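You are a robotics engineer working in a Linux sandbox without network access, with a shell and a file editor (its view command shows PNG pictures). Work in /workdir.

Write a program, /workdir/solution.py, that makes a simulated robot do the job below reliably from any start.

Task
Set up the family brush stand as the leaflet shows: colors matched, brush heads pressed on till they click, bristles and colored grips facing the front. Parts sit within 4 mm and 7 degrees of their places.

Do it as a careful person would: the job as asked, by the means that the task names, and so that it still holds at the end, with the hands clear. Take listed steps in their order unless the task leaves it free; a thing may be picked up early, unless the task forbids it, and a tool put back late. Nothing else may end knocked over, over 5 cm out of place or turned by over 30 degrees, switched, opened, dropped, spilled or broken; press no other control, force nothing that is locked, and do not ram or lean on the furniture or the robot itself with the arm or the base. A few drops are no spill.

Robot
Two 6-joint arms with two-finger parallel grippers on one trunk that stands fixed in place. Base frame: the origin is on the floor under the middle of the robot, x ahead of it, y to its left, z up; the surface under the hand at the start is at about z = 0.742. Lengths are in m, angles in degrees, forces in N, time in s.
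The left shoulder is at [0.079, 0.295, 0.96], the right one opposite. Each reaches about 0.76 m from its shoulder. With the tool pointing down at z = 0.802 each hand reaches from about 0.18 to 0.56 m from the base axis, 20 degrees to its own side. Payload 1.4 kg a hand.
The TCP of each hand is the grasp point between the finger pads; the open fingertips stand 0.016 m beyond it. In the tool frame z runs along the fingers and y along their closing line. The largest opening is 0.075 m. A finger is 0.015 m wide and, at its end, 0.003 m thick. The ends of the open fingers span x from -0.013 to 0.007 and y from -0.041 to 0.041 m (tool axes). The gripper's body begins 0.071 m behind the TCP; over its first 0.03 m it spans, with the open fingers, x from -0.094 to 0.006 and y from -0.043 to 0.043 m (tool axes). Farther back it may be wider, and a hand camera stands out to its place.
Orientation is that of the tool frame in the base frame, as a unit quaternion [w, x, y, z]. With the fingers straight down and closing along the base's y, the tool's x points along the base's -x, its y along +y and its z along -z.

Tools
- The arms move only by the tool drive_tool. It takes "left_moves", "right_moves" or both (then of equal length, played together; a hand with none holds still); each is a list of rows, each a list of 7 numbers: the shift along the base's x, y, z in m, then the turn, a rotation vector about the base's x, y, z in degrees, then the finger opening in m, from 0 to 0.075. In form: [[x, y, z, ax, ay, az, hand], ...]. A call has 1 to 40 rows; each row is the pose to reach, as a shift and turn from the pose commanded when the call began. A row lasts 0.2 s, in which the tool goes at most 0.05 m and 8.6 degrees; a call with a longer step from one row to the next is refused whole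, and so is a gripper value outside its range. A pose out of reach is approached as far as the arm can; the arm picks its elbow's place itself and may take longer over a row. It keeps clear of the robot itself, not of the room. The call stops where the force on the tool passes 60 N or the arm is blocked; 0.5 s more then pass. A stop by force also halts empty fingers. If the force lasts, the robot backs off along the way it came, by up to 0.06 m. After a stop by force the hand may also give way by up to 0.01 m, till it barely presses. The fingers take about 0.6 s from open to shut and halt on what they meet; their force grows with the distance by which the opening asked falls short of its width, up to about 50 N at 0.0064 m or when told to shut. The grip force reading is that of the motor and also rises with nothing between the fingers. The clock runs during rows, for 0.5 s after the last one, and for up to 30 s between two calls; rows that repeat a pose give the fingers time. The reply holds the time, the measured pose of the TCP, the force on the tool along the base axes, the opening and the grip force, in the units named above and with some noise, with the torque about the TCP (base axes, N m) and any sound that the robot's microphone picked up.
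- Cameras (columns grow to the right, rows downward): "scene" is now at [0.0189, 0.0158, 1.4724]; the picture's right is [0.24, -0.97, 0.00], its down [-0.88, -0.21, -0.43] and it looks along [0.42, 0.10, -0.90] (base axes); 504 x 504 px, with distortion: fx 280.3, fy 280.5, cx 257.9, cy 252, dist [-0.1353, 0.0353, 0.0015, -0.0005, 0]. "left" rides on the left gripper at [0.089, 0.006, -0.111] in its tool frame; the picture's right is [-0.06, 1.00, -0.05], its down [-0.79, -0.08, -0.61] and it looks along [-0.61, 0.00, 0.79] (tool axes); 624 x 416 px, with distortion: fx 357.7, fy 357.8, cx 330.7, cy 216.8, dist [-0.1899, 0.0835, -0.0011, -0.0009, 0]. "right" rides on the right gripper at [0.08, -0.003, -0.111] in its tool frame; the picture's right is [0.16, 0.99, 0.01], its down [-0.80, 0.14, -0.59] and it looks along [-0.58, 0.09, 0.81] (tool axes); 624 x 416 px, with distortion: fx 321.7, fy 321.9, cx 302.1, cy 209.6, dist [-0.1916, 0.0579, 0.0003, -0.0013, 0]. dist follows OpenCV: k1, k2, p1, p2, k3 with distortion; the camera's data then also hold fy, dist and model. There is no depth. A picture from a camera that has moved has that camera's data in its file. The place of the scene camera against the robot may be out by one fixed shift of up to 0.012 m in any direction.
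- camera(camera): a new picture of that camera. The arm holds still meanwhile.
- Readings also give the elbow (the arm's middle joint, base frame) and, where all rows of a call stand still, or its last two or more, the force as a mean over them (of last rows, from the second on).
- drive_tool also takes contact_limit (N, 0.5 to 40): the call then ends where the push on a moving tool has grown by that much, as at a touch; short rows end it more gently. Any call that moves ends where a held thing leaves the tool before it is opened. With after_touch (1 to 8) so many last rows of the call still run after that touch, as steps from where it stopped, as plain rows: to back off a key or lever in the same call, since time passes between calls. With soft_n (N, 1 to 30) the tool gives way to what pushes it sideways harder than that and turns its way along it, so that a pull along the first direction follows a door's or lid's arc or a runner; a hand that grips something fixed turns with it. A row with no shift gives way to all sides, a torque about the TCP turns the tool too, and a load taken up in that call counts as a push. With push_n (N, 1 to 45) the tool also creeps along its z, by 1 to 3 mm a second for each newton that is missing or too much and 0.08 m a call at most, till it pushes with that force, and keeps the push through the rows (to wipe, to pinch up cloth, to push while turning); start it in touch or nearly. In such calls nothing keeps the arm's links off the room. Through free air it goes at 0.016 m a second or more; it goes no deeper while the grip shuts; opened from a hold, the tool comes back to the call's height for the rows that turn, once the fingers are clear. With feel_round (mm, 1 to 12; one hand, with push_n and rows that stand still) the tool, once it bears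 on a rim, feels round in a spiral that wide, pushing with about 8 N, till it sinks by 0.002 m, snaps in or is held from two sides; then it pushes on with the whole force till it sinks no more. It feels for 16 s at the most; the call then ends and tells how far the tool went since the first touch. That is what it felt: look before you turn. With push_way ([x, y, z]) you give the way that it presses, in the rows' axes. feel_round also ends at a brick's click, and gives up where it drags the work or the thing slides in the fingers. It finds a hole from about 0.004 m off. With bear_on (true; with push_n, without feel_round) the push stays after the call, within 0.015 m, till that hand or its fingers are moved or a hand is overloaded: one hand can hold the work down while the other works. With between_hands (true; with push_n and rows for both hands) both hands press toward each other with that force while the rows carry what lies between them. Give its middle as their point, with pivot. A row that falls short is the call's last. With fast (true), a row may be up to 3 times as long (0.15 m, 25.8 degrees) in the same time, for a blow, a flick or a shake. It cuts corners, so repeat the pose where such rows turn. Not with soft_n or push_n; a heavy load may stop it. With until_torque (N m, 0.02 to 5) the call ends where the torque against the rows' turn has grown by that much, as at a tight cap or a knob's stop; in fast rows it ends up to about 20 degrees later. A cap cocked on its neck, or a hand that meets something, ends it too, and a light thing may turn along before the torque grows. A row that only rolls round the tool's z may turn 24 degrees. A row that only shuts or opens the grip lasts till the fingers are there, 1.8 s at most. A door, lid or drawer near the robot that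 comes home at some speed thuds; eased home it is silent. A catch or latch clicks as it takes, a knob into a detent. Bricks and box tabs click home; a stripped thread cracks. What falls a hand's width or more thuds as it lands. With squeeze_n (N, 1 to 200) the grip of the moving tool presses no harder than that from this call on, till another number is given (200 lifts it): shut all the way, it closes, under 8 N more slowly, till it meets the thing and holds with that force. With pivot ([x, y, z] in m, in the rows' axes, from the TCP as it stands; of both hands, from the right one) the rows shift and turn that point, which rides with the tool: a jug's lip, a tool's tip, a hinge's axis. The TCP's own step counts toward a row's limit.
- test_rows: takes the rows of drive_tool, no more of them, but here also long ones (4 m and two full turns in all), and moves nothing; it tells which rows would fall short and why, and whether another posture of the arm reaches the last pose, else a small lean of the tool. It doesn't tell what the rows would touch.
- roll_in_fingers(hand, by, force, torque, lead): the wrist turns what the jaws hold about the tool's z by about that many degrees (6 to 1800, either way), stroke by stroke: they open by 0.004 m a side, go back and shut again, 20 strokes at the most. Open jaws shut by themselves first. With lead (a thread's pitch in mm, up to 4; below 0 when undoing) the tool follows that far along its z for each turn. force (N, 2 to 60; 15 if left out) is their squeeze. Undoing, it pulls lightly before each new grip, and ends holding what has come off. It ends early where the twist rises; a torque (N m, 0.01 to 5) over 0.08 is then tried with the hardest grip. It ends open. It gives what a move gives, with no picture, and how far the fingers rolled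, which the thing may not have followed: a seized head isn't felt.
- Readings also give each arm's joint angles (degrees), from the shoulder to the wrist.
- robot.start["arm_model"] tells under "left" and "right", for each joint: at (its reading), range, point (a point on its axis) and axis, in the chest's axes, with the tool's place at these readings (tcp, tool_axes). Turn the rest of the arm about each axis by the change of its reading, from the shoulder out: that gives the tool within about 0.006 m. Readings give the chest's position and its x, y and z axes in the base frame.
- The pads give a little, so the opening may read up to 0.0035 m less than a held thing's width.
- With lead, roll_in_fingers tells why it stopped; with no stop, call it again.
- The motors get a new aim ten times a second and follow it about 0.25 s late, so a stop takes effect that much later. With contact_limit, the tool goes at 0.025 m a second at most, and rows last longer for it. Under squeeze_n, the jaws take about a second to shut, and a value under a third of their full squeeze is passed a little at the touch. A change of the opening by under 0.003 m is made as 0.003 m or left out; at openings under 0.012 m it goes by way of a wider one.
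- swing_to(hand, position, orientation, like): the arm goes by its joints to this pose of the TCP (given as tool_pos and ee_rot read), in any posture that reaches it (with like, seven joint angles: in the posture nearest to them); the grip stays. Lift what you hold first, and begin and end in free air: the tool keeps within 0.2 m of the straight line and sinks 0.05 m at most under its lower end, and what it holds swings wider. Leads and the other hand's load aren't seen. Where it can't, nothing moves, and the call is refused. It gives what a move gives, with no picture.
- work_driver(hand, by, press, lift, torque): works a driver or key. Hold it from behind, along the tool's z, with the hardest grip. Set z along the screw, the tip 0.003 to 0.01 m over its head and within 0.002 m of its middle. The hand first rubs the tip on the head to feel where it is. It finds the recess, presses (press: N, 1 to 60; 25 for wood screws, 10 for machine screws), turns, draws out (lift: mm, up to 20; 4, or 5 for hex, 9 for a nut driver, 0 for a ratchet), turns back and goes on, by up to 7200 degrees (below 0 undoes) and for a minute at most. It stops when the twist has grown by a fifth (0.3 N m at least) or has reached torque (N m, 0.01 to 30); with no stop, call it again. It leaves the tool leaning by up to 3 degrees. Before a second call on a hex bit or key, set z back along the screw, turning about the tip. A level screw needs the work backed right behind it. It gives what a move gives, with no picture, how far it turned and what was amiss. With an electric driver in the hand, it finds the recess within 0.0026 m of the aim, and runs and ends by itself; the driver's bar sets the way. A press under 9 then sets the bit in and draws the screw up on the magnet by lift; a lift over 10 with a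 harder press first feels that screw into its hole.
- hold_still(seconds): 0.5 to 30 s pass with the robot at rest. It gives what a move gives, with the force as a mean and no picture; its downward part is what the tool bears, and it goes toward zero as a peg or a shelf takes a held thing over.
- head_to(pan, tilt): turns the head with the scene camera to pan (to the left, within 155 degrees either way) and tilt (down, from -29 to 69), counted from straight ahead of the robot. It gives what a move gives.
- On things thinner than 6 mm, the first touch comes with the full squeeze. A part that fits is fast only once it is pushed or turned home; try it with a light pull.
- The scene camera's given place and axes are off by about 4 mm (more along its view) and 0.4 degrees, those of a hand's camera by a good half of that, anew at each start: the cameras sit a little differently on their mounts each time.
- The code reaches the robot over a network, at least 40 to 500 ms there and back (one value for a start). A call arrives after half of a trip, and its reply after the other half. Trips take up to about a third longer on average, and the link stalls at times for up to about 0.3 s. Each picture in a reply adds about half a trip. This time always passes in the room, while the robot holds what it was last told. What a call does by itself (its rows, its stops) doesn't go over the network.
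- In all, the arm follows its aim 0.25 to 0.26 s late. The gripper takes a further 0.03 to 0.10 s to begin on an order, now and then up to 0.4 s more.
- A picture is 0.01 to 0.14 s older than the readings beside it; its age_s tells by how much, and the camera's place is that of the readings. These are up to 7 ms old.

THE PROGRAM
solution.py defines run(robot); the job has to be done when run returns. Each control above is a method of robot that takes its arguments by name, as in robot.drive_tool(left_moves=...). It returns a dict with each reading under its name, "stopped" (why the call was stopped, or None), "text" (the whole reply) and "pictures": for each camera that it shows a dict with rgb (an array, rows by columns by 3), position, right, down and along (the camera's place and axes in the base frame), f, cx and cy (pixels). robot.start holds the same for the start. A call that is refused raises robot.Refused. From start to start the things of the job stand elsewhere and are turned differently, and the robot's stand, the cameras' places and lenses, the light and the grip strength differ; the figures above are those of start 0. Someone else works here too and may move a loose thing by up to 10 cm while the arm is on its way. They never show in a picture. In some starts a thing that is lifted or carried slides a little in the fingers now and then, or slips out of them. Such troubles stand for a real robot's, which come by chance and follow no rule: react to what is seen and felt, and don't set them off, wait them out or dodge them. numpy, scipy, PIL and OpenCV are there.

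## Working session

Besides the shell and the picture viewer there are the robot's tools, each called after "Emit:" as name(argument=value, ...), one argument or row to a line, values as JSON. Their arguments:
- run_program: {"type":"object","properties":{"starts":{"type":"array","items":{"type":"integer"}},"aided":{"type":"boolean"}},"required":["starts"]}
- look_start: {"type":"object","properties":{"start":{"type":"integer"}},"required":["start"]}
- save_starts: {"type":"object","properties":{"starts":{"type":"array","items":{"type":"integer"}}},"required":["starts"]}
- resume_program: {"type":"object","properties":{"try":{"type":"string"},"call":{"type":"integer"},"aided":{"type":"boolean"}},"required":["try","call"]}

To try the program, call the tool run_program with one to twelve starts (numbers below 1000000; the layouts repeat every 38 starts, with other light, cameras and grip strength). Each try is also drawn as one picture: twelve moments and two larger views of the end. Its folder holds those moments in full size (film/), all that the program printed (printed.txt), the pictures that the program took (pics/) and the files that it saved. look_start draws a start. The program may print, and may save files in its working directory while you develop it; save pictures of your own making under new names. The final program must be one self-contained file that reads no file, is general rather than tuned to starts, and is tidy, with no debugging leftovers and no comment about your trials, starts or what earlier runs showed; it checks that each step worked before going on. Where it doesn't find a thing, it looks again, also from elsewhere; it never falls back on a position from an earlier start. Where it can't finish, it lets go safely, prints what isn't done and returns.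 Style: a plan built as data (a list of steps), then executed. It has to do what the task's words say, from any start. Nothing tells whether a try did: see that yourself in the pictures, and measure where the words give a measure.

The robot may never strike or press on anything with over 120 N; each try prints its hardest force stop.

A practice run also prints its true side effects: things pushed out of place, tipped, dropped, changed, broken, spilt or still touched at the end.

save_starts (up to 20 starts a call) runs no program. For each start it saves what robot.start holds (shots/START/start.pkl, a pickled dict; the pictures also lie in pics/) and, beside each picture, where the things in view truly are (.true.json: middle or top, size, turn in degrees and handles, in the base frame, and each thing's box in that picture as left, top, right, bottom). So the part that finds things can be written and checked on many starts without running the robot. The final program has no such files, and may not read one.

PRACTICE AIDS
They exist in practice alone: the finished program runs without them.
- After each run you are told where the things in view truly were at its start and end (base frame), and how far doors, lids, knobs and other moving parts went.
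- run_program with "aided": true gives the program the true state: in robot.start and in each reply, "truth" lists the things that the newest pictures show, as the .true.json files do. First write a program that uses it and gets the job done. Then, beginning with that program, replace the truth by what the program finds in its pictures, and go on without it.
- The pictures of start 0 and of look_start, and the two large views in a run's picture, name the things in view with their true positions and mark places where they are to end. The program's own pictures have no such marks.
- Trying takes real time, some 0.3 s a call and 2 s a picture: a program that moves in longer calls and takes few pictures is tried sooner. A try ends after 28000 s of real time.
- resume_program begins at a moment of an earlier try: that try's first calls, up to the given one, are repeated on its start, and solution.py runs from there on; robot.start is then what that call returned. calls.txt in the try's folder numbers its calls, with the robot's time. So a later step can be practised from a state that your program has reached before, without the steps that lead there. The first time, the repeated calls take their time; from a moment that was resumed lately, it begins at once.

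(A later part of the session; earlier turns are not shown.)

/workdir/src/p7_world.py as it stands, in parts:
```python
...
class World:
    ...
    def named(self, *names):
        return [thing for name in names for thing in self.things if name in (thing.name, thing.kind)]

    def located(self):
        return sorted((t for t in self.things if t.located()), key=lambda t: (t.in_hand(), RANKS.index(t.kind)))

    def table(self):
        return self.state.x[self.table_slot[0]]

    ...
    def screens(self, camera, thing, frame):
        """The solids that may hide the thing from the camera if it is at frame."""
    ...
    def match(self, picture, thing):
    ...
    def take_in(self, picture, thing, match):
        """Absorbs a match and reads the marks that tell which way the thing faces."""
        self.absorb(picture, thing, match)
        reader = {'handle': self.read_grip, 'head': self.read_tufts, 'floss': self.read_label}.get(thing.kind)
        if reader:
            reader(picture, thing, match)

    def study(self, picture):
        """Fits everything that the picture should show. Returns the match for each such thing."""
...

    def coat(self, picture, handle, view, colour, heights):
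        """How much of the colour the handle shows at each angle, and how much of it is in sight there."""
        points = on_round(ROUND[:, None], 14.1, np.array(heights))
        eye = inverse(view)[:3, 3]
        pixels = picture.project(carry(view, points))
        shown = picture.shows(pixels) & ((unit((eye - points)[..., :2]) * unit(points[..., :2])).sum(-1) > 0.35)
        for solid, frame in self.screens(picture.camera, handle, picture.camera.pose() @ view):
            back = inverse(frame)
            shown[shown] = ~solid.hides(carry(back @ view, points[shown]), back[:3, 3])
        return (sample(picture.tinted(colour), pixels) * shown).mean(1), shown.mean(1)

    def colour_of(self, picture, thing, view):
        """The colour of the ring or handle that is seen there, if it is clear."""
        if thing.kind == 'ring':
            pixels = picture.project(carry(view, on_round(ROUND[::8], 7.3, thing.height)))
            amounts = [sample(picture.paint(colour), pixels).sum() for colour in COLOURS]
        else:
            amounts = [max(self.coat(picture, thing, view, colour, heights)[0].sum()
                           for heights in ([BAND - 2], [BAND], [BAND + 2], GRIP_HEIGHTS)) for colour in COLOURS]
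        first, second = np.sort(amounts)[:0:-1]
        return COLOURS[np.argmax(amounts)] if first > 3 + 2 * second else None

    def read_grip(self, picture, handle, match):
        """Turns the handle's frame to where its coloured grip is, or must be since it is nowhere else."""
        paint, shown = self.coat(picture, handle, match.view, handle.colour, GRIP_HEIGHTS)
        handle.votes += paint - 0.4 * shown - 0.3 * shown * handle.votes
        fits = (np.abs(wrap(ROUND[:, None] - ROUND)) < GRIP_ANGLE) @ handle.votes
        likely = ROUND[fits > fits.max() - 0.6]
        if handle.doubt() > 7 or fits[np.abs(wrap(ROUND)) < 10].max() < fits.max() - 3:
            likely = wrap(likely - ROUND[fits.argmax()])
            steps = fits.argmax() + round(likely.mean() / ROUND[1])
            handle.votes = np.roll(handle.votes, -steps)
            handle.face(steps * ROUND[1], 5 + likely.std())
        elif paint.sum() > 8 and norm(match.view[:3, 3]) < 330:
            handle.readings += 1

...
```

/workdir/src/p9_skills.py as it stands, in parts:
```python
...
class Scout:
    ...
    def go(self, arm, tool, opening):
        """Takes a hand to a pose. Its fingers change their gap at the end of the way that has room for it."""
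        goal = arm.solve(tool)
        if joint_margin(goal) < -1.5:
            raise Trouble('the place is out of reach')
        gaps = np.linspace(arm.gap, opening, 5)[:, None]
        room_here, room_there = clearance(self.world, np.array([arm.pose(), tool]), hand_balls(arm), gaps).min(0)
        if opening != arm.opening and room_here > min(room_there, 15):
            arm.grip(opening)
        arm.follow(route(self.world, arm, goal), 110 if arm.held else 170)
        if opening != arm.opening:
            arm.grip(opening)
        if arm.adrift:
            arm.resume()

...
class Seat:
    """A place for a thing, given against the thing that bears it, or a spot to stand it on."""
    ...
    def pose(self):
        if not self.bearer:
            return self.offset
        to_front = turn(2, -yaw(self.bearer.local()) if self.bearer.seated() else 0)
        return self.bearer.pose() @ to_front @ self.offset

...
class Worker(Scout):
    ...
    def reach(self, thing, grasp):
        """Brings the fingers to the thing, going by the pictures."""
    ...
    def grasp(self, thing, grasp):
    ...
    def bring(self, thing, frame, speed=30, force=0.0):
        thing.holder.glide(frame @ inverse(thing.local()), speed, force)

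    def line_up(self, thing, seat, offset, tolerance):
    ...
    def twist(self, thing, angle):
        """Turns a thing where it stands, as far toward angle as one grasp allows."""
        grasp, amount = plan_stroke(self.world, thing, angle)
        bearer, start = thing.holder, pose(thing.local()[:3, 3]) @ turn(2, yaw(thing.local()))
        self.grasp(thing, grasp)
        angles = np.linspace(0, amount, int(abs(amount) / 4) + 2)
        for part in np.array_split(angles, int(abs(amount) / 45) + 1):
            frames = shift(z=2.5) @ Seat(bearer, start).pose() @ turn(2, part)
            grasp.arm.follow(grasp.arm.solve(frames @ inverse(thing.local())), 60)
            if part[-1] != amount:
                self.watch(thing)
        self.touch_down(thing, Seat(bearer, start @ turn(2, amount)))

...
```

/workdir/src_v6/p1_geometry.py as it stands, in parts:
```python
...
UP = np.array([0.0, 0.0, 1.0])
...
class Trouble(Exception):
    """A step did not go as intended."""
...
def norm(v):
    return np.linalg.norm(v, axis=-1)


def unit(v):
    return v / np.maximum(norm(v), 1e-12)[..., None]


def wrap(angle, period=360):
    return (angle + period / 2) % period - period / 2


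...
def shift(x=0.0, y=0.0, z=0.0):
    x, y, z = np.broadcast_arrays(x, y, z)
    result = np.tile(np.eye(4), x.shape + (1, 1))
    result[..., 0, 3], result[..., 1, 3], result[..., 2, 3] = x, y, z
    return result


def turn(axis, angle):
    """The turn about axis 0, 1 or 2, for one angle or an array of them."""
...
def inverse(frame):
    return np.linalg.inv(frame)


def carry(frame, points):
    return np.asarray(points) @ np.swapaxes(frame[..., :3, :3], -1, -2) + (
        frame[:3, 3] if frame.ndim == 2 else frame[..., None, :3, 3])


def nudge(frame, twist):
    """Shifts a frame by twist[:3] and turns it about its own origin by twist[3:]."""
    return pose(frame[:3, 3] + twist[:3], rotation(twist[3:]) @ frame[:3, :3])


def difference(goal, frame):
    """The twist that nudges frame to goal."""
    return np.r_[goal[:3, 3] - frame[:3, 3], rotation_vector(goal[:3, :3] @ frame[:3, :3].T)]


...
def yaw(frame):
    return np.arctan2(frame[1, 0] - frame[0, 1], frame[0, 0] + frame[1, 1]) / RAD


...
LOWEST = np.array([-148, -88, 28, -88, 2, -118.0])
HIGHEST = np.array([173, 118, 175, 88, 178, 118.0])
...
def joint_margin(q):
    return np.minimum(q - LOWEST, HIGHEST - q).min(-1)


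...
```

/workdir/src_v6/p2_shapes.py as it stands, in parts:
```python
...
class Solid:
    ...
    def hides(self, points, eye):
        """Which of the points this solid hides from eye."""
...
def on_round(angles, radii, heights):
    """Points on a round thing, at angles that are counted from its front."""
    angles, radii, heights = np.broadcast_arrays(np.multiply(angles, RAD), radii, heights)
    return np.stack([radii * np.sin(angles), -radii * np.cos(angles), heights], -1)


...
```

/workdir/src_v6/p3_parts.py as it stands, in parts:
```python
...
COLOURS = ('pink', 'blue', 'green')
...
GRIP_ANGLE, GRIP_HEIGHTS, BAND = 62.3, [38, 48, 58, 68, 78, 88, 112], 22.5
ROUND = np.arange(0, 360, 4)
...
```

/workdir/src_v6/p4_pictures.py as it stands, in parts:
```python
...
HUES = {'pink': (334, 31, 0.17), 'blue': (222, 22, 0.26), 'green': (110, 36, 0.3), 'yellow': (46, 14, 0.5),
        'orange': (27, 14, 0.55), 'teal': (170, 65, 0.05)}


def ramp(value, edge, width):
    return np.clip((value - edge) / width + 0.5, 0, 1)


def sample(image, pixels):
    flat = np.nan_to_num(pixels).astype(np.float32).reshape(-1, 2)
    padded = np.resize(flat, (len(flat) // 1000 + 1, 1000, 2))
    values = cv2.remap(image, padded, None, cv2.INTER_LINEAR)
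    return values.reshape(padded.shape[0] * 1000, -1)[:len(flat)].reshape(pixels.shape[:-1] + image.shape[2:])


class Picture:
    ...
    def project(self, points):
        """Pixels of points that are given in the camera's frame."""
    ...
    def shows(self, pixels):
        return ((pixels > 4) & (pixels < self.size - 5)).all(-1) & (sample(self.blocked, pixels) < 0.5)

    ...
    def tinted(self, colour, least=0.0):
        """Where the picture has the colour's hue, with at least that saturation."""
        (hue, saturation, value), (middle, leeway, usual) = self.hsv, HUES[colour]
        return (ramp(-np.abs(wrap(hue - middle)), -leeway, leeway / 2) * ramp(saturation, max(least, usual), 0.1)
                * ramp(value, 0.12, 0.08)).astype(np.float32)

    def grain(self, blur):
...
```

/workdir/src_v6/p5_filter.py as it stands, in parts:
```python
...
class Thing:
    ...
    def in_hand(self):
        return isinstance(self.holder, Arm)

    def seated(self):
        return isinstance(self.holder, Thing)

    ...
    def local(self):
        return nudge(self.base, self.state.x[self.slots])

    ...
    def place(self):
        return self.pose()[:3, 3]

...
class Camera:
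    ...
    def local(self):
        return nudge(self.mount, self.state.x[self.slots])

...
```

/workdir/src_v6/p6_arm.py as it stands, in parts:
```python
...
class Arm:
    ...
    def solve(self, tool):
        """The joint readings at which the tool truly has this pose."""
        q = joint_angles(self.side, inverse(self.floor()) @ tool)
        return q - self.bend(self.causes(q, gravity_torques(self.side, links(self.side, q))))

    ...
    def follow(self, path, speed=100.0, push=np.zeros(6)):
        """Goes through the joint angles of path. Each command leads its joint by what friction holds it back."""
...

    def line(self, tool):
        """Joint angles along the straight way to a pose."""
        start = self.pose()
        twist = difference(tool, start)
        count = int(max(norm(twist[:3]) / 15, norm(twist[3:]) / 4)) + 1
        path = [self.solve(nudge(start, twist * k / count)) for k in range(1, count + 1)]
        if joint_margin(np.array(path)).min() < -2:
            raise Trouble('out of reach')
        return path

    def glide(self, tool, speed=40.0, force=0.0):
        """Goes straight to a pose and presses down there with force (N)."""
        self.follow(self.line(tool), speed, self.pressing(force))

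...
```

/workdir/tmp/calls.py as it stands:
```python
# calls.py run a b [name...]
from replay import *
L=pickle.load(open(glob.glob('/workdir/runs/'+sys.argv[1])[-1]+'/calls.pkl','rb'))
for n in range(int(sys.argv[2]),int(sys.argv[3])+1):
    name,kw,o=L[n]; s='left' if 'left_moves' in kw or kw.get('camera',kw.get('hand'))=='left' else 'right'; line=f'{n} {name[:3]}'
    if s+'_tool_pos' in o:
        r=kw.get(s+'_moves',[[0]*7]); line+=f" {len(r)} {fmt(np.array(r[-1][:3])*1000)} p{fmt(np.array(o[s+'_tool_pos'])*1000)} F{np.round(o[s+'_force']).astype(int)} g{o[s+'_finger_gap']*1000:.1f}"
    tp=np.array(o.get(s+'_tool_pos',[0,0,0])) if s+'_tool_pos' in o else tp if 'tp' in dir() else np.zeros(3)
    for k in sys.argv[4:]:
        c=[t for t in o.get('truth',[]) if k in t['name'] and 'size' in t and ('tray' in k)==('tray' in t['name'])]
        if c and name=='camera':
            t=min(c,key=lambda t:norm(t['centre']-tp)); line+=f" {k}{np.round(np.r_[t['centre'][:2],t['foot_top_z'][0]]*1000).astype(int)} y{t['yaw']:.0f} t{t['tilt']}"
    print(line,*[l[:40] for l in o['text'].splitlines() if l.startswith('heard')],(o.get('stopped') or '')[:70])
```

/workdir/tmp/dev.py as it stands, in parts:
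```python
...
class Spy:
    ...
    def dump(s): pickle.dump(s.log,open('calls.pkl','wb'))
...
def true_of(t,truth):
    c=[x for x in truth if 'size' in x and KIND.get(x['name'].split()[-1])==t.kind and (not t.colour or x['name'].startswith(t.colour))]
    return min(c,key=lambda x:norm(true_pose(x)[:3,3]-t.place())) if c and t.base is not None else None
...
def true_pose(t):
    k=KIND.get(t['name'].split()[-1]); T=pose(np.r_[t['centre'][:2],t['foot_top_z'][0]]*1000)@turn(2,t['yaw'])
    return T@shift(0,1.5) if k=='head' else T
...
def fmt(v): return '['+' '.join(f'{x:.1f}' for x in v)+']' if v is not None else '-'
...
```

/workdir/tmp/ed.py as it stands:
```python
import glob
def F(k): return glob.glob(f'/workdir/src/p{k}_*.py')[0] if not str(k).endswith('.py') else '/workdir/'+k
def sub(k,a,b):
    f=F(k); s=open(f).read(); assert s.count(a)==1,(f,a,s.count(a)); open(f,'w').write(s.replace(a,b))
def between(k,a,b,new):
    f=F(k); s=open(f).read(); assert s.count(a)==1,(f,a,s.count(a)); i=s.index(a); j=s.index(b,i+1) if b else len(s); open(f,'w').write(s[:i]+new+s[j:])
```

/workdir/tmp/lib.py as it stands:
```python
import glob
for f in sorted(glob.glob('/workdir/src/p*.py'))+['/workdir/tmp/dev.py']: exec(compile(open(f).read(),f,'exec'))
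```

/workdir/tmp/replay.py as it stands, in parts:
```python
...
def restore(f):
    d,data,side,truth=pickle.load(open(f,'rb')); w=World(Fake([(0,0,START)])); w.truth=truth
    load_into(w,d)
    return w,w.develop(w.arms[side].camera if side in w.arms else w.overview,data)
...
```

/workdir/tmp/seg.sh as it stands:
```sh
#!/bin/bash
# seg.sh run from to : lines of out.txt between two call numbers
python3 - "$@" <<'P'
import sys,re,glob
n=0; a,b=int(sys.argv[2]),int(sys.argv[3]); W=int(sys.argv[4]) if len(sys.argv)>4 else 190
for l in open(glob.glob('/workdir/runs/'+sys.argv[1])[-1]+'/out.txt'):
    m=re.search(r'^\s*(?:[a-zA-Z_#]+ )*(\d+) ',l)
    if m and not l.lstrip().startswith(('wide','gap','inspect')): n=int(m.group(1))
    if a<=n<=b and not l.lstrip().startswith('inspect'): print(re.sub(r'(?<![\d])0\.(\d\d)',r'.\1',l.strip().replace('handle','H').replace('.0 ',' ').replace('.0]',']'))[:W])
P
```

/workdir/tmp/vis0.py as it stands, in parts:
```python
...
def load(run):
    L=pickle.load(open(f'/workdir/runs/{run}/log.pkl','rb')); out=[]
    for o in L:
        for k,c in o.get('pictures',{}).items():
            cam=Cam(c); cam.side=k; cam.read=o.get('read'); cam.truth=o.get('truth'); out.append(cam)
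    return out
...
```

```bash
cd /workdir/tmp && cat > c2.py <<'E'
from replay import *
R=[]
for d in sorted(sum([glob.glob('/workdir/runs/'+a) for a in sys.argv[2:]],[])):
    for f in sorted(glob.glob(d+'/s*.pkl'))[3::4]:
        try: w,p=restore(f)
        except Exception: continue
        if not p.camera.arm: continue
        truth=w.truth
        for h in w.named('handle','ring'):
            if not h.located(): continue
            x=true_of(h,truth)
            if not x or x['tilt']>3 or norm(true_pose(x)[:3,3]-h.place())>15: continue
            view=inverse(p.camera.pose())@h.pose()@turn(2,x['yaw']-yaw(h.pose()))
            if norm(view[:3,3])>330 or view[2,3]<50: continue
            m=w.match(p,h)
            if not m.good: continue
            view=m.view@turn(2,x['yaw']-yaw(p.camera.pose()@m.view))
            if h.kind=='ring':
                if m.share<.9: continue
                px=p.project(carry(view,on_round(ROUND[::8],7.3,8.2))); eye=inverse(view)[:3,3]
                side=on_round(ROUND,9.2,4); side=side[(unit(eye-side)*unit(side*[1,1,0])).sum(1)>.45]
                for q in (px,p.project(carry(view,side))):
                    if len(q): R.append((d[14:],h.colour,2,np.median(sample(p.smooth,q),0),p.wood,f))
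                continue
            pts=on_round(ROUND[:,None],14.1,np.array(GRIP_HEIGHTS)); eye=inverse(view)[:3,3]; px=p.project(carry(view,pts))
            shown=p.shows(px)&((unit((eye-pts)[...,:2])*unit(pts[...,:2])).sum(-1)>0.35)
            for solid,frame in w.screens(p.camera,h,p.camera.pose()@view):
                back=inverse(frame); shown[shown]=~solid.hides(carry(back@view,pts[shown]),back[:3,3])
            for key,m in ((1,np.abs(wrap(ROUND))<48),(0,np.abs(wrap(ROUND))>80)):
                s=shown&m[:,None]
                if s.any():
                    for c in sample(p.smooth,px[s])[::5]: R.append((d[14:],h.colour,key,c,p.wood,f))
pickle.dump(R,open(sys.argv[1],'wb'))
E
(python3 c2.py ca.pkl '039*' '036*' &  python3 c2.py cb.pkl '038*' '033*' '031*'; wait); cat > c3.py <<'E'
from replay import *
R=pickle.load(open('ca.pkl','rb'))+pickle.load(open('cb.pkl','rb'))
im=np.full((420,1500,3),255,np.uint8)
for i,c in enumerate(COLOURS):
    for k,col in ((0,(120,120,120)),(1,(0,0,255)),(2,(255,0,0))):
        A=np.log(np.array([r[3] for r in R if r[1]==c and r[2]==k])+6)
        x=A[:,2]-A[:,0]; y=A[:,1]-.67*A[:,0]-.33*A[:,2]
        for a,b in zip(x,y): cv2.circle(im,(int(i*500+230+a*170),int(210-b*230)),k==2 and 2 or 0,col,-1)
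    for g in np.arange(-1,1.3,.5): cv2.putText(im,f'{g:.1f}',(int(i*500+220+g*170),415),0,.35,(0,0,0))
    for g in np.arange(-.8,.9,.2): cv2.putText(im,f'{g:.1f}',(i*500,int(213-g*230)),0,.35,(0,0,0))
cv2.imwrite('a.png',im)
E
python3 c3.py && echo ok
```

```text
ok
```

View /workdir/tmp/a.png

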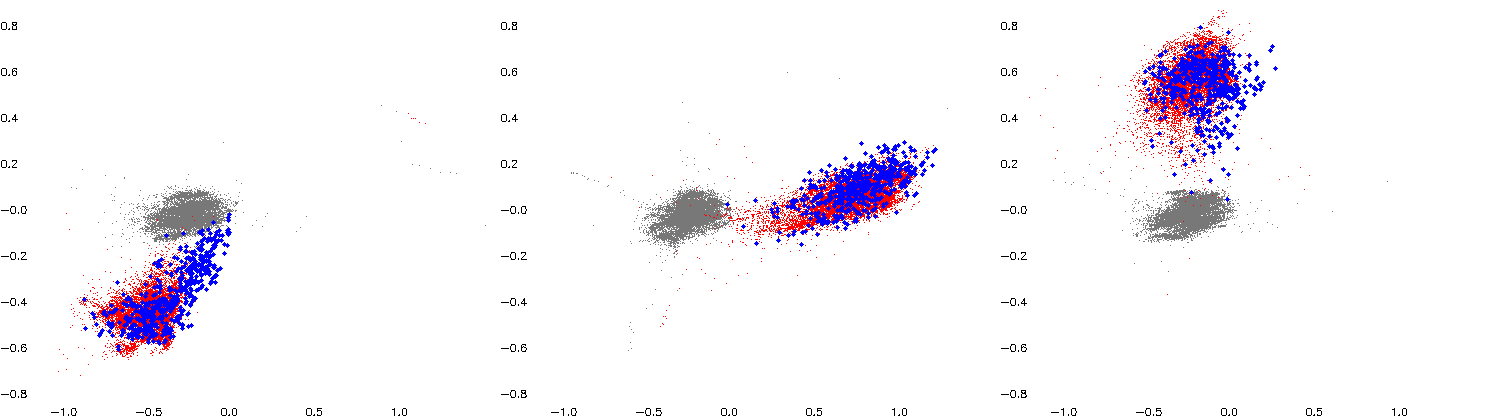

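```bash
cd /workdir/tmp && cat > c4.py <<'E'
from replay import *
R=pickle.load(open('ca.pkl','rb'))+pickle.load(open('cb.pkl','rb'))
def pink(rgb,k,mid=334,lee=31,wd=15.5):
    h,s,v=np.moveaxis(cv2.cvtColor((rgb/255).astype(np.float32),cv2.COLOR_RGB2HSV),2,0)
    return ramp(-np.abs(wrap(h-mid-k*(np.minimum(s,.6)-.38))),-lee,wd)*ramp(s,.17,.1)*ramp(v,.12,.08)
V=[(0,),(45,),(45,334,31,8),(55,334,31,8)]
for run in sorted({r[0] for r in R}):
    o=[]
    fs=sorted({r[5] for r in R if r[0]==run})[::6]; ims=[restore(f)[1].smooth[::4,::4] for f in fs]
    for v in V:
        a=[np.array([[r[3] for r in R if r[0]==run and r[1]=='pink' and r[2]==k]]) for k in (1,2)]
        o.append([pink(x,*v).mean() if x.size else 1 for x in a]+[np.mean([pink(i,*v).mean() for i in ims])])
    o=np.array(o)
    if o[:,:2].min()<.8 or o[:,2].max()>.06: print(run,*[' '.join(f'{x:.2f}' for x in r)+' |' for r in o])
E
python3 c4.py
```

```text
031_start1 0.78 0.77 0.02 | 0.98 0.90 0.02 | 0.98 0.90 0.02 | 0.98 0.90 0.02 |
031_start13 0.97 0.58 0.01 | 0.98 0.58 0.01 | 0.98 0.58 0.01 | 0.98 0.58 0.01 |
031_start37 0.98 0.73 0.01 | 0.98 0.67 0.01 | 0.99 0.69 0.01 | 0.99 0.67 0.01 |
031_start4 0.96 0.76 0.01 | 0.97 0.69 0.01 | 0.98 0.67 0.01 | 0.98 0.66 0.01 |
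033_start12 0.95 0.79 0.01 | 0.95 0.81 0.01 | 0.95 0.81 0.01 | 0.95 0.81 0.01 |
033_start32 0.99 0.78 0.02 | 0.99 0.78 0.02 | 1.00 0.78 0.02 | 0.99 0.78 0.02 |
033_start37 0.96 0.69 0.01 | 0.97 0.68 0.01 | 0.97 0.68 0.02 | 0.97 0.67 0.02 |
036_start10 0.74 1.00 0.01 | 0.93 1.00 0.01 | 0.97 1.00 0.01 | 0.97 1.00 0.01 |
038_start17 1.00 0.99 0.12 | 0.99 0.99 0.06 | 0.99 0.99 0.05 | 0.99 0.99 0.04 |
038_start19 0.87 0.85 0.01 | 0.94 0.79 0.01 | 0.95 0.79 0.01 | 0.95 0.77 0.01 |
038_start22 0.85 0.73 0.01 | 0.99 0.78 0.01 | 1.00 0.77 0.01 | 1.00 0.76 0.01 |
039_start24 0.69 0.54 0.00 | 0.73 0.75 0.01 | 0.81 0.79 0.01 | 0.80 0.78 0.01 |
039_start25 0.43 1.00 0.00 | 0.91 1.00 0.01 | 0.97 1.00 0.01 | 0.98 1.00 0.01 |
039_start27 0.66 0.98 0.01 | 0.94 0.93 0.01 | 0.97 0.93 0.01 | 0.98 0.91 0.01 |
039_start28 1.00 0.78 0.02 | 1.00 0.77 0.02 | 1.00 0.77 0.02 | 1.00 0.77 0.02 |
```

```bash
cd /workdir/tmp && cat > e.py <<'E'
from ed import *
sub('4',"""        'orange': (27, 14, 0.55), 'teal': (170, 65, 0.05)}
""","""        'orange': (27, 14, 0.55), 'teal': (170, 65, 0.05)}
# Weights for the logarithms of red, green and blue, and the least sum that tells a grip from white in any light.
GRIP_TESTS = {'pink': ((0.67, -1, 0.33), 0.23), 'blue': ((-1, 0, 1), 0.13), 'green': ((-0.67, 1, -0.33), 0.2)}
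""")
sub('4',"""        return (ramp(-np.abs(wrap(hue - middle)), -leeway, leeway / 2) * ramp(saturation, max(least, usual), 0.1)
                * ramp(value, 0.12, 0.08)).astype(np.float32)
""","""        if colour == 'pink':    # warm light makes it both deeper and redder
            middle += 45 * (np.minimum(saturation, 0.6) - 0.38)
        return (ramp(-np.abs(wrap(hue - middle)), -leeway, leeway / 2) * ramp(saturation, max(least, usual), 0.1)
                * ramp(value, 0.12, 0.08)).astype(np.float32)

    def grip_like(self, colour):
        \"\"\"Where the picture is nearer to that colour than to white.\"\"\"
        weights, least = GRIP_TESTS[colour]
        return ramp(np.log(self.smooth + 6) @ weights, least, 0.12).astype(np.float32)
""")
sub('7',"""    def coat(self, picture, handle, view, colour, heights):
        \"\"\"How much of the colour the handle shows at each angle, and how much of it is in sight there.\"\"\"""","""    def coat(self, picture, handle, view, paint, heights):
        \"\"\"How much of the paint the handle shows at each angle, and how much of the handle is in sight there.\"\"\"""")
sub('7',"(sample(picture.tinted(colour), pixels) * shown)","(sample(paint, pixels) * shown)")
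sub('7',"""            amounts = [max(self.coat(picture, thing, view, colour, heights)[0].sum()
                           for heights in ([BAND - 2], [BAND], [BAND + 2], GRIP_HEIGHTS)) for colour in COLOURS]
""","""            amounts = [max(self.coat(picture, thing, view, paint, heights)[0].sum()
                           for heights in ([BAND - 2], [BAND], [BAND + 2], GRIP_HEIGHTS))
                       for paint in map(picture.tinted, COLOURS)]
""")
sub('7',"self.coat(picture, handle, match.view, handle.colour, GRIP_HEIGHTS)","self.coat(picture, handle, match.view, picture.grip_like(handle.colour), GRIP_HEIGHTS)")
sub('7',"""        \"\"\"Absorbs a match and reads the marks that tell which way the thing faces.\"\"\"""","""        \"\"\"Absorbs a match and reads the marks that tell which way the thing faces.

        A held thing keeps its frame, because the hand's way has been planned for that frame.
        \"\"\"""")
sub('7',"        if reader:\n","        if reader and not thing.in_hand():\n")
sub('9',"""        thing.holder.glide(frame @ inverse(thing.local()), speed, force)
""","""        if norm(difference(frame, thing.pose())[3:]) > 30:
            raise Trouble(f'the {thing.name} has swung in the fingers')
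        thing.holder.glide(frame @ inverse(thing.local()), speed, force)
""")
sub('9',"""            frames = shift(z=2.5) @ Seat(bearer, start).pose() @ turn(2, part)
            grasp.arm.follow(grasp.arm.solve(frames @ inverse(thing.local())), 60)
""","""            tools = shift(z=2.5) @ Seat(bearer, start).pose() @ turn(2, part) @ inverse(thing.local())
            grasp.arm.follow(grasp.arm.line(tools[0]) + grasp.arm.trace(tools[1:]), 60)
""")
sub('6',"""    def line(self, tool):
        \"\"\"Joint angles along the straight way to a pose.\"\"\"
        start = self.pose()
        twist = difference(tool, start)
        count = int(max(norm(twist[:3]) / 15, norm(twist[3:]) / 4)) + 1
        path = [self.solve(nudge(start, twist * k / count)) for k in range(1, count + 1)]
        if joint_margin(np.array(path)).min() < -2:
            raise Trouble('out of reach')
        return path
""","""    def trace(self, tools):
        \"\"\"Joint angles for a row of poses, all of which have to be within reach.\"\"\"
        path = self.solve(np.array(tools))
        if joint_margin(path).min() < -2:
            raise Trouble('the place is out of reach')
        return list(path)

    def line(self, tool):
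        \"\"\"Joint angles along the straight way to a pose.\"\"\"
        start = self.pose()
        twist = difference(tool, start)
        count = int(max(norm(twist[:3]) / 15, norm(twist[3:]) / 4)) + 1
        return self.trace([nudge(start, twist * k / count) for k in range(1, count + 1)])
""")
sub('9',"""        goal = arm.solve(tool)
        if joint_margin(goal) < -1.5:
            raise Trouble('the place is out of reach')
        gaps = np.linspace(arm.gap, opening, 5)[:, None]
""","""        goal, gaps = arm.trace([tool])[0], np.linspace(arm.gap, opening, 5)[:, None]
""")
E
python3 e.py; cd ..; tmp/seg.sh '039_*t28' 640 670 190;  tmp/seg.sh '039_*t28' 700 716 190; tmp/seg.sh '039_*t28' 765 830 170
```

```text
643 r head(133,.80,1.26,5) [-2.1 1.3 4.2 -3.6]
647 l head(141,.89,1.43,4) [-2.4 2.2 3.1 -3.7]
649 l head(125,.97,1.50,4) [-2.1 2.1 2.9 -0.4]
651 l head(143,.88,1.25,1) head!(83,.12,-.03,1) [-2 2.1 3.2 -0.4]
655 r head(183,.89,1.50,2) [-1.9 2.2 3.4 0]
grasp 655 head left pitch 45 z 21 q [48.7 44.9 103.9 -12.6 77.1 -13.1] doubt 0.9
659 l head!(144,.40,.62,6) head!(41,.10,-.05,1) [-1.9 2.2 3.4 0]
TROUBLE 659 the head is not where it was ['work_on', 'advance', 'grasp', 'grasp', 'reach', 'reach', 'confirm']
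662 l head(124,.90,1.17,1) [-1.9 2.2 3.6 0]
664 l head(145,.90,1.38,6) [-1.7 2.1 3.7 0.3]
666 l head(129,.96,1.56,2) [-1.5 2.1 3.7 -0.7]
grasp 666 head left pitch 45 z 21 q [48.5 44.9 103.6 -12 76.5 -13.7] doubt 0.9
669 l head!(145,.49,.61,1) head!(40,.20,.08,6) [-1.5 2.1 3.7 -0.7]
TROUBLE 669 the head is not where it was ['work_on', 'advance', 'grasp', 'grasp', 'reach', 'reach', 'confirm']
701 r  [82.8 179.4 0.6 51.4]
found 701 head 2.15 [391.1 -91.3 736.3] [7 19.4 -5.9 -6.2]
703 r head(67,.91,.96,11) [-2 1.9 3.5 -4.6]
705 r head(88,.78,.97,1) [-1.9 1.7 3.3 -4.5]
708 l head(89,.92,1.48,5) [-1.7 1.6 3.1 -0.4]
710 l head(120,.93,1.53,1) [-1.6 1.5 3.2 -1]
grasp 710 head left pitch 45 z 21 q [48.5 45.1 103.5 -11.9 76.3 -13.9] doubt 0.9
713 l head!(146,.47,.63,1) head!(147,.47,.63,1) [-1.6 1.5 3.3 -1]
TROUBLE 713 the head is not where it was ['work_on', 'advance', 'grasp', 'grasp', 'reach', 'reach', 'confirm']
716 l head(93,.85,1.19,7) [-1.8 1.3 3.2 -1]
765 l blueH(79,.87,1.24,3) head(65,.91,.91,6) [-2.4 2.4 3.3 0.5] [-2.1 2.5 3.6 0.1] est[0.9 -0.4 4.9 0.2 -0.5 0.1] true[0.8 -0.5 5 -1] tilt 2,0
## 766 heard: snap
wide blue ring 1.67,3->1.93 [0.3 -0.4 1.6 -0 -0 0.2]
767 l blueH(83,.92,1.21,3) head(63,.92,.89,5) [-3 2.6 3.5 0.6] [-2 2.5 3.6 0.1] est[0.9 -0.1 0.2 0.2 0 0.2] true[1.8 -0.5 0 -1] tilt 2,0
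771 l blueH(66,.83,1.19,0) head(138,.78,.87,1) [-1.7 2.7 3.5 0.8] [-2.1 2.5 3.6 0.3] est[0.7 -0 0.1 0.3 -0.5 0.4] true[-0.2 -0.5 0 -1] tilt 1,0
DONE 771 1685s head est[0 0 0 0 -0 0.4] true[-0.2 -0.5 0 -1] tilt 1,0
774 l head!(143,.02,-.00,1) [-14.5 -75.6 32.6 178.7]
TROUBLE 774 the head is not where it was ['work_on', 'advance', 'read_turn']
777 r  [-14.5 -75.6 32.6 178.7]
found 777 head 2.31 [362 -44.6 750.2] [-0.2 5 -2 -1.8]
779 r head(62,.58,1.46,1) [-2.9 1.7 2 -2.7]
781 r head(73,.88,1.40,1) [-3 1.2 2.4 -3]
783 r head(148,.87,1.43,3) [-3.1 1.5 2 -0.9]
grasp 783 head right pitch 85 z 14 q [33.9 61.1 65.4 61.3 75.8 -0.6] doubt 3.1
786 r head(148,.90,1.28,2) [-3.2 1.2 2.1 -1]
788 r head(166,.85,1.13,1) [-3.1 1.3 2 -1.2]
790 r head(175,.90,1.10,2) [-3.1 1.2 1.9 -1.6]
798 r head(110,.71,.70,8) [-2.4 1.1 0.7 -2.5]
gap 12.4 in hand [0.6 -1.8 0.5 1.4 1 0.1]
800 r head(112,.58,.72,1) [-2.6 0.5 1.5 -2.4]
stand_on 800 head [481 -121 752.4]
802 r head(114,.84,1.33,2) [-1.7 1.1 0.5 -17.4]
804 r head(115,.77,1.05,1) [-1.8 1.6 0.2 -17.9]
806 r head(115,.77,1.09,1) [-1 0.6 0.6 -18.5]
808 r head(114,.80,1.08,1) [-1.9 2 0 -18.6]
wide head .91,38->1.96 [9.7 0.5 3.9 2 -2.4 -0.8]
812 r head(140,.76,1.21,6) [1.7 8.3 0.5 -170.6]
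815 r head(120,.72,1.12,13) [1.8 2 -0 -171.6]
grasp 815 head right pitch 55 z 28 q [44.9 54.1 93.3 29.5 128.9 -89.4] doubt 3.1
818 r head(150,.80,1.40,12) [-1.4 2.2 2.5 -170.8]
820 r head(169,.64,1.35,3) [-1.3 2.1 2.4 -170.6]
822 r head(172,.57,1.29,0) [-1.2 2.2 2.4 -170.4]
TROUBLE 828 the fingers do not get to the head ['work_on', 'advance', 'grasp', 'grasp', 'reach', 'reach']
```

```bash
cd /workdir; tmp/seg.sh '039_*t28' 670 702 150;  tmp/seg.sh '039_*t28' 717 750 130; cd tmp; python3 calls.py '039_*t28' 821 829 'brush head'; python3 zoom.py 5 270 039_start28:655:head 039_start28:659:head 039_start28:713:head 039_start28:808:head 039_start28:822:head && echo done
```

```text
672 l head(114,.82,1.33,1) [-1.6 2 3.8 -0.7]
675 r head!(114,.05,-.02,2) [168.9 -174.6 7.3 -172.7]
677 r head!(76,.16,.06,15) [168.9 -174.6 7.3 -172.7]
679 r head!(99,.14,.02,16) [168.9 -174.6 7.3 -172.7]
681 r  [168.9 -174.6 7.3 -172.7]
683 r  [168.9 -174.6 7.3 -172.7]
685 r  [168.9 -174.6 7.3 -172.7]
687 r  [168.9 -174.6 7.3 -172.7]
689 r  [168.9 -174.6 7.3 -172.7]
691 r  [168.9 -174.6 7.3 -172.7]
694 l  [168.9 -174.6 7.3 -172.7]
found 694 head 1.85 [415.3 99.3 784.6] [82.8 179.4 0.6 51.4]
696 l head!(37,.19,.32,5) [82.8 179.5 0.6 51.4]
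698 l head!(45,.27,1.01,5) [82.8 179.4 0.6 51.4]
701 r  [82.8 179.4 0.6 51.4]
found 701 head 2.15 [391.1 -91.3 736.3] [7 19.4 -5.9 -6.2]
718 l head(100,.86,1.39,10) [-1.8 1.5 3.1 -1]
720 l head(114,.96,1.47,3) [-1.7 1.5 3.1 -1.5]
722 l head(85,.87,1.36,2) [-1.6 1.5 3.1 -0.1]
grasp 722 head left pitch 45 z 21 q [48.7 45.2 103.7 -12.6 77 -13.3] doubt 0.9
725 l head(91,.86,1.11,4) [-1.7 1.5 3 -0.1]
727 l head(114,.80,.64,3) [-1.8 1.5 3 -0.1]
729 l head(179,.89,.46,0) [-1.8 1.5 3 -0.1]
wide head 1.26,6->1.62 [0.8 0.8 -6.5 0.4 4.6 0.7]
734 l head(32,.84,.80,0) [-3.4 0.8 1.4 -0]
gap 13.8 in hand [-0.2 -0.3 -0.4 2.6 0.4 -0.6]
736 l head!(147,.14,.04,0) head(65,.78,.90,1) [-1.5 0.8 2.6 -0]
insert 736 head ending 0,0
738 l blueH(84,.81,1.24,1) head(84,.83,.80,1) [-2.4 2.7 2.9 0.6] [-2.2 2.6 3.6 0] est[-2.1 2 33.5 0.4 -0.4 0.2] true[-2.2 1.5 34 -
740 l blueH(88,.81,1.24,1) head(83,.82,.83,0) [-2.3 2.9 3 0.1] [-2.2 2.6 3.6 0.1] est[-1.3 -1.1 20.6 0 0.1 -0.3] true[-1.2 -1.5 21
749 l blueH(89,.82,1.26,1) head(83,.83,.82,1) [-2.8 3.4 3.4 0.6] [-2.1 2.6 3.6 0.1] est[0.9 -0.9 27 -0.4 -1 0.2] true[0.8 -1.5 27 
821 dri 6 [6.4 -7.2 -9.2] p[458.5 -90.2 776.8] F[0 0 2] g40.0 
822 cam brush head[ 450 -103  742] y-164 t91 
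823 dri 4 [5.0 4.8 10.3] p[460.5 -93.7 775.7] F[0 0 1] g40.0 
824 dri 4 [-0.2 0.6 0.0] p[460.0 -93.5 774.0] F[ 0 -1  0] g40.0 
825 dri 4 [-0.1 -0.0 0.1] p[459.8 -93.1 771.7] F[-1  1  0] g40.0 
826 dri 4 [-0.0 -0.3 0.2] p[459.7 -92.7 771.7] F[1 1 0] g40.0 
827 dri 4 [0.3 -0.4 0.0] p[459.6 -92.9 771.8] F[0 2 2] g40.0 
828 dri 4 [0.2 -0.1 0.0] p[459.4 -93.4 771.7] F[-1  2  3] g40.0 
829 dri 1 [3.4 4.7 3.4] p[459.6 -92.7 772.1] F[0 2 2] g40.0 
done
```

View /workdir/tmp/a.png

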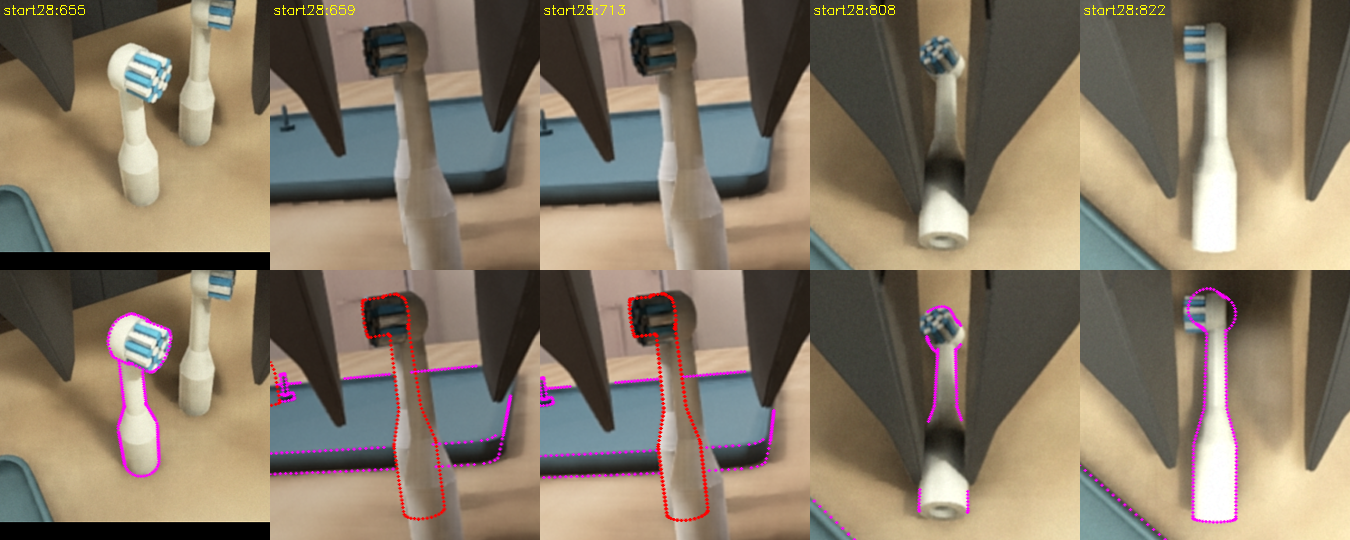

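```bash
cd /workdir; tmp/seg.sh '039_*t28' 495 643 150 | grep -E "grasp|stand_on|found|head!|insert|DONE|twist|wide head"; grep -E "found.*head|SURVEY" runs/039_start28/out.txt | head -8 | cut -c1-500
```

```text
DONE 498 928s green ring est[0.3 -0.3 -0 -0.1 -0.5 127.2] true[0 0 0 96] tilt 0,0
DONE 505 947s pink H est[-0.4 0.2 0.4 -0 0 0.5] true[-1.4 0.7 0 1] tilt 0,0
DONE 509 955s blue H est[-0.8 -0.1 0.2 -0 -0 0.7] true[-1.7 0.3 0 1] tilt 0,0
DONE 513 966s green H est[-0.8 0.7 0.3 0.2 -0 0.6] true[-1 -0.2 0 1] tilt 0,0
twist 518 head -90.0
grasp 518 head right pitch 20 z 21 q [14.1 53.2 74.2 39.8 76.1 -55.4] doubt 0.9
grasp 552 head left pitch 50 z 21 q [46.1 74.2 45.7 10.2 93.9 3.1] doubt 0.9
insert 569 head ending 0,0
DONE 605 1182s head est[-0.1 0 0 -0 -0 0.5] true[-0.2 0.5 0 -1] tilt 1,0
grasp 610 head right pitch 5 z 21 q [3.2 59 64 55 97.9 86.2] doubt 0.9
625 r head!(78,.22,.97,7) [-3.4 5.4 1.9 0.5]
stand_on 625 head [380 -110 745.7]
wide head 1.23,6->1.71 [-0.1 1.1 -0.8 2.7 -0.6 0.9]
   found 23 head 1.99 [542.7 -251.9 751.3] [-2.7 2.6 5.0 -2.0]
   found 23 head 1.85 [549.7 -286.0 751.4] [-2.5 2.2 5.2 -5.2]
   found 23 head 1.82 [535.4 -176.2 751.3] [0.0 4.2 1.0 7.9]
SURVEY 29 leaflet0- stand4[-2.6 1.3 3.6 0.3] tray5[-0.9 2.6 3.6 -0.1] tray7[-2.4 2.1 3.7 -0.2] cup6[-2.6 1.9 3.5 0.0] floss4[-3.2 2.3 3.6 0.6] saucer4[-1.0 2.2 3.2 0.0] head4[-1.2 2.7 3.7 -3.0] head4[-0.9 2.4 3.9 -3.1] head3[-1.3 2.8 3.2 7.8] pinkhandle4[-2.4 2.2 3.6 -1.0] pinkring4[-1.2 2.3 3.7 0.0] bluehandle4[-2.8 2.9 3.6 -0.4] bluering4[-1.5 2.0 3.7 0.0] greenhandle6[-2.6 2.4 3.6 -0.2] greenring3[-2.0 1.8 3.7 0.0]
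   found 694 head 1.85 [415.3 99.3 784.6] [82.8 179.4 0.6 51.4]
   found 701 head 2.15 [391.1 -91.3 736.3] [7.0 19.4 -5.9 -6.2]
   found 777 head 2.31 [362.0 -44.6 750.2] [-0.2 5.0 -2.0 -1.8]
```

```bash
cd /workdir; tmp/seg.sh '039_*t28' 606 643 150; cd tmp; python3 - <<'E'
import pickle
L=pickle.load(open('/workdir/runs/039_start28/calls.pkl','rb'))
last=None
for n in range(606,650):
    if L[n][0]=='camera':
        s=[(t['centre'],t['tilt']) for t in L[n][2]['truth'] if t['name']=='brush head']
        if s!=last: print(n,s)
        last=s
E
python3 zoom.py 4 340 039_start28:610:head:0,0,40:80 039_start28:623:head:0,0,40:80 039_start28:625:head:0,0,40:80 039_start28:627:head:0,0,40:80 && echo done
```

```text
608 r head(105,.85,1.48,5) [-2.8 3.1 3.3 0.4]
610 r head(113,.93,1.27,1) [-2.8 2.9 3.4 0.3]
grasp 610 head right pitch 5 z 21 q [3.2 59 64 55 97.9 86.2] doubt 0.9
613 r head(123,.84,1.46,2) [-2.8 2.8 3.5 0.1]
615 r head(163,.85,1.29,1) [-2.8 2.9 3.5 0.5]
617 r head(195,.81,1.10,2) [-2.8 2.9 3.5 0.5]
623 r head(65,.52,.89,29) [-3.4 6.1 2.7 0.6]
gap 13.2 in hand [2.3 -0.9 1.7 1.7 1.1 -0.3]
625 r head!(78,.22,.97,7) [-3.4 5.4 1.9 0.5]
stand_on 625 head [380 -110 745.7]
wide head 1.23,6->1.71 [-0.1 1.1 -0.8 2.7 -0.6 0.9]
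628 r head(78,.82,.89,2) [-3.4 2.7 3.2 0.5]
630 r head(78,.77,.87,1) [-3.4 0.7 2.6 0.2]
633 r head(78,.82,.95,1) [-3.3 2.3 2.9 0.2]
637 r head(78,.78,.95,1) [-4.2 0.9 3.4 -0.2]
639 r head(78,.90,.77,1) [-3.9 0.6 3.1 -0.1]
643 r head(133,.80,1.26,5) [-2.1 1.3 4.2 -3.6]
608 [([0.63, 0.047, 0.949], 1), ([0.546, -0.256, 0.783], 0), ([0.553, -0.29, 0.783], 0)]
623 [([0.63, 0.047, 0.949], 1), ([0.547, -0.256, 0.783], 1), ([0.553, -0.29, 0.783], 0)]
625 [([0.63, 0.047, 0.949], 1), ([0.547, -0.256, 0.815], 2), ([0.553, -0.29, 0.799], 1)]
628 [([0.63, 0.047, 0.949], 1), ([0.384, -0.108, 0.812], 3), ([0.371, -0.076, 0.795], 2)]
630 [([0.63, 0.047, 0.949], 1), ([0.383, -0.108, 0.784], 0), ([0.37, -0.077, 0.779], 0)]
633 [([0.63, 0.047, 0.949], 1), ([0.386, -0.111, 0.781], 0), ([0.37, -0.076, 0.779], 2)]
637 [([0.63, 0.047, 0.949], 1), ([0.386, -0.111, 0.782], 0), ([0.37, -0.077, 0.779], 1)]
639 [([0.63, 0.047, 0.949], 1), ([0.385, -0.111, 0.779], 1), ([0.37, -0.077, 0.779], 0)]
643 [([0.63, 0.047, 0.949], 1), ([0.384, -0.111, 0.779], 0), ([0.37, -0.077, 0.779], 0)]
649 [([0.63, 0.047, 0.949], 1), ([0.384, -0.111, 0.779], 0), ([0.371, -0.077, 0.779], 1)]Traceback (most recent call last):
  File "/workdir/tmp/zoom.py", line 6, in <module>
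    r,n,name,*m=a.split(':'); d=glob.glob('/workdir/runs/'+r+'*')[-1]; w,p=restore(f'{d}/s{int(n):03d}.pkl'); ms=w.study(p)
                                                                           ~~~~~~~^^^^^^^^^^^^^^^^^^^^^^^^^^
  File "/workdir/tmp/replay.py", line 20, in restore
    d,data,side,truth=pickle.load(open(f,'rb')); w=World(Fake([(0,0,START)])); w.truth=truth
                                  ~~~~^^^^^^^^
FileNotFoundError: [Errno 2] No such file or directory: '/workdir/runs/039_start28/s627.pkl'
```

View /workdir/tmp/a.png

```text
The path /workdir/tmp/a.png does not exist. Please provide a valid path.
```

```bash
cd /workdir; tmp/seg.sh '039_*t28' 829 890 130; cd tmp; cat > t.py <<'E'
from replay import *
for n in (808,812,815,822,835,842):
    try: w,p=restore(f'/workdir/runs/039_start28/s{n}.pkl')
    except Exception: continue
    w.study(p); h=[t for t in w.named('head') if not t.seated()][0]; a=w.arms['right']
    D=pickle.load(open(f'/workdir/runs/039_start28/s{n}.pkl','rb'))[0]
    print(n,fmt(h.place()-w.table()*UP),'axis',np.round(h.pose()[:3,2],2),'bristles',np.round(-h.pose()[:3,1],2),'tips z',fmt(carry(a.pose(),[[x,s*a.gap/2,15] for s in(1,-1) for x in (-4,7)])[:,2]-w.table()), D['grasp'] and fmt(carry(h.pose()@D['grasp'][1],[[x,s*20,15] for s in(1,-1) for x in (-4,7)])[:,2]-w.table()), D['grasp'] and fmt(difference(h.pose()@D['grasp'][1],a.pose())),fmt(a.q))
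print(LOWEST,HIGHEST)
E
python3 t.py
```

```text
832 r head(146,.79,1.33,1) [-1.2 2.2 2.5 -170.4]
835 r head(126,.75,1.06,22) [-1.2 2.7 2.5 -170.3]
grasp 835 head right pitch 55 z 28 q [45.2 53.4 93.4 31 128.3 -89.5] doubt 2.6
838 r head(151,.80,1.32,5) [-1.4 2.6 2.7 -170.4]
840 r head(169,.75,1.39,3) [-1.3 2.5 2.7 -170.3]
842 r head(173,.57,1.27,0) [-1.3 2.5 2.7 -170.3]
TROUBLE 848 the fingers do not get to the head ['work_on', 'advance', 'grasp', 'grasp', 'reach', 'reach']
852 r head(146,.82,1.41,2) [-1.3 2.5 2.7 -170.2]
855 r head(128,.60,.84,14) [-1.2 2.6 2.7 -170.1]
grasp 855 head right pitch 55 z 28 q [45.1 53.5 93.1 31.4 128.3 -89.5] doubt 2.3
858 r head(151,.81,1.38,6) [-1.4 2.6 2.8 -170]
860 r head(167,.69,1.37,4) [-1.3 2.6 2.8 -170]
862 r head(170,.57,1.23,0) [-1.3 2.6 2.8 -170]
TROUBLE 868 the fingers do not get to the head ['work_on', 'advance', 'grasp', 'grasp', 'reach', 'reach']
872 r head(146,.82,1.39,2) [-1.3 2.6 2.8 -170]
875 r head(126,.76,1.10,22) [-1.3 2.8 2.8 -170]
grasp 875 head right pitch 55 z 28 q [45.3 53.6 93 31.6 128.5 -89.4] doubt 2.2
878 r head(151,.83,1.36,3) [-1.3 2.8 2.8 -170]
880 r head(169,.70,1.38,2) [-1.3 2.7 2.9 -170]
882 r head(172,.59,1.21,1) [-1.3 2.7 2.9 -170.1]
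TROUBLE 888 the fingers do not get to the head ['work_on', 'advance', 'grasp', 'grasp', 'reach', 'reach']
808 [480.9 -119.1 5.3] axis [-0.7   0.71 -0.  ] bristles [-0.23 -0.22  0.95] tips z [6.1 6.9 6.0 6.8] [4.2 5.2 4.5 5.5] [0.9 -1.2 -1.7 -0.5 -1.1 0.4] [33.5 48.9 85.9 42.5 97.0 -101.7]
812 [478.4 -123.3 6.2] axis [-0.69  0.72  0.01] bristles [-0.22 -0.23  0.95] tips z [39.8 40.7 40.2 41.0] None None [33.5 45.2 84.1 48.3 97.1 -101.8]
815 [477.7 -128.9 4.4] axis [-0.69  0.72 -0.01] bristles [-0.25 -0.22  0.94] tips z [50.6 46.9 51.9 48.2] None None [31.5 31.7 103.8 28.7 106.8 41.7]
822 [474.8 -128.7 6.7] axis [-0.7   0.72 -0.  ] bristles [-0.23 -0.22  0.95] tips z [8.1 14.5 10.1 16.4] [0.4 6.8 0.8 7.2] [-3.5 -7.4 -8.5 -1.5 1.7 -0.0] [45.5 52.2 93.6 29.8 128.3 -89.2]
835 [474.8 -128.3 6.8] axis [-0.7   0.72 -0.  ] bristles [-0.23 -0.22  0.95] tips z [55.3 51.5 55.1 51.4] None None [28.0 29.2 107.6 22.0 98.1 15.7]
842 [474.7 -128.3 7.0] axis [-0.7   0.72 -0.  ] bristles [-0.23 -0.22  0.95] tips z [7.6 13.9 9.3 15.7] [0.8 7.1 1.0 7.4] [-4.0 -6.8 -7.6 -1.6 1.5 -0.1] [45.3 52.3 93.4 30.1 128.2 -89.4]
[-148.  -88.   28.  -88.    2. -118.] [173. 118. 175.  88. 178. 118.]
```

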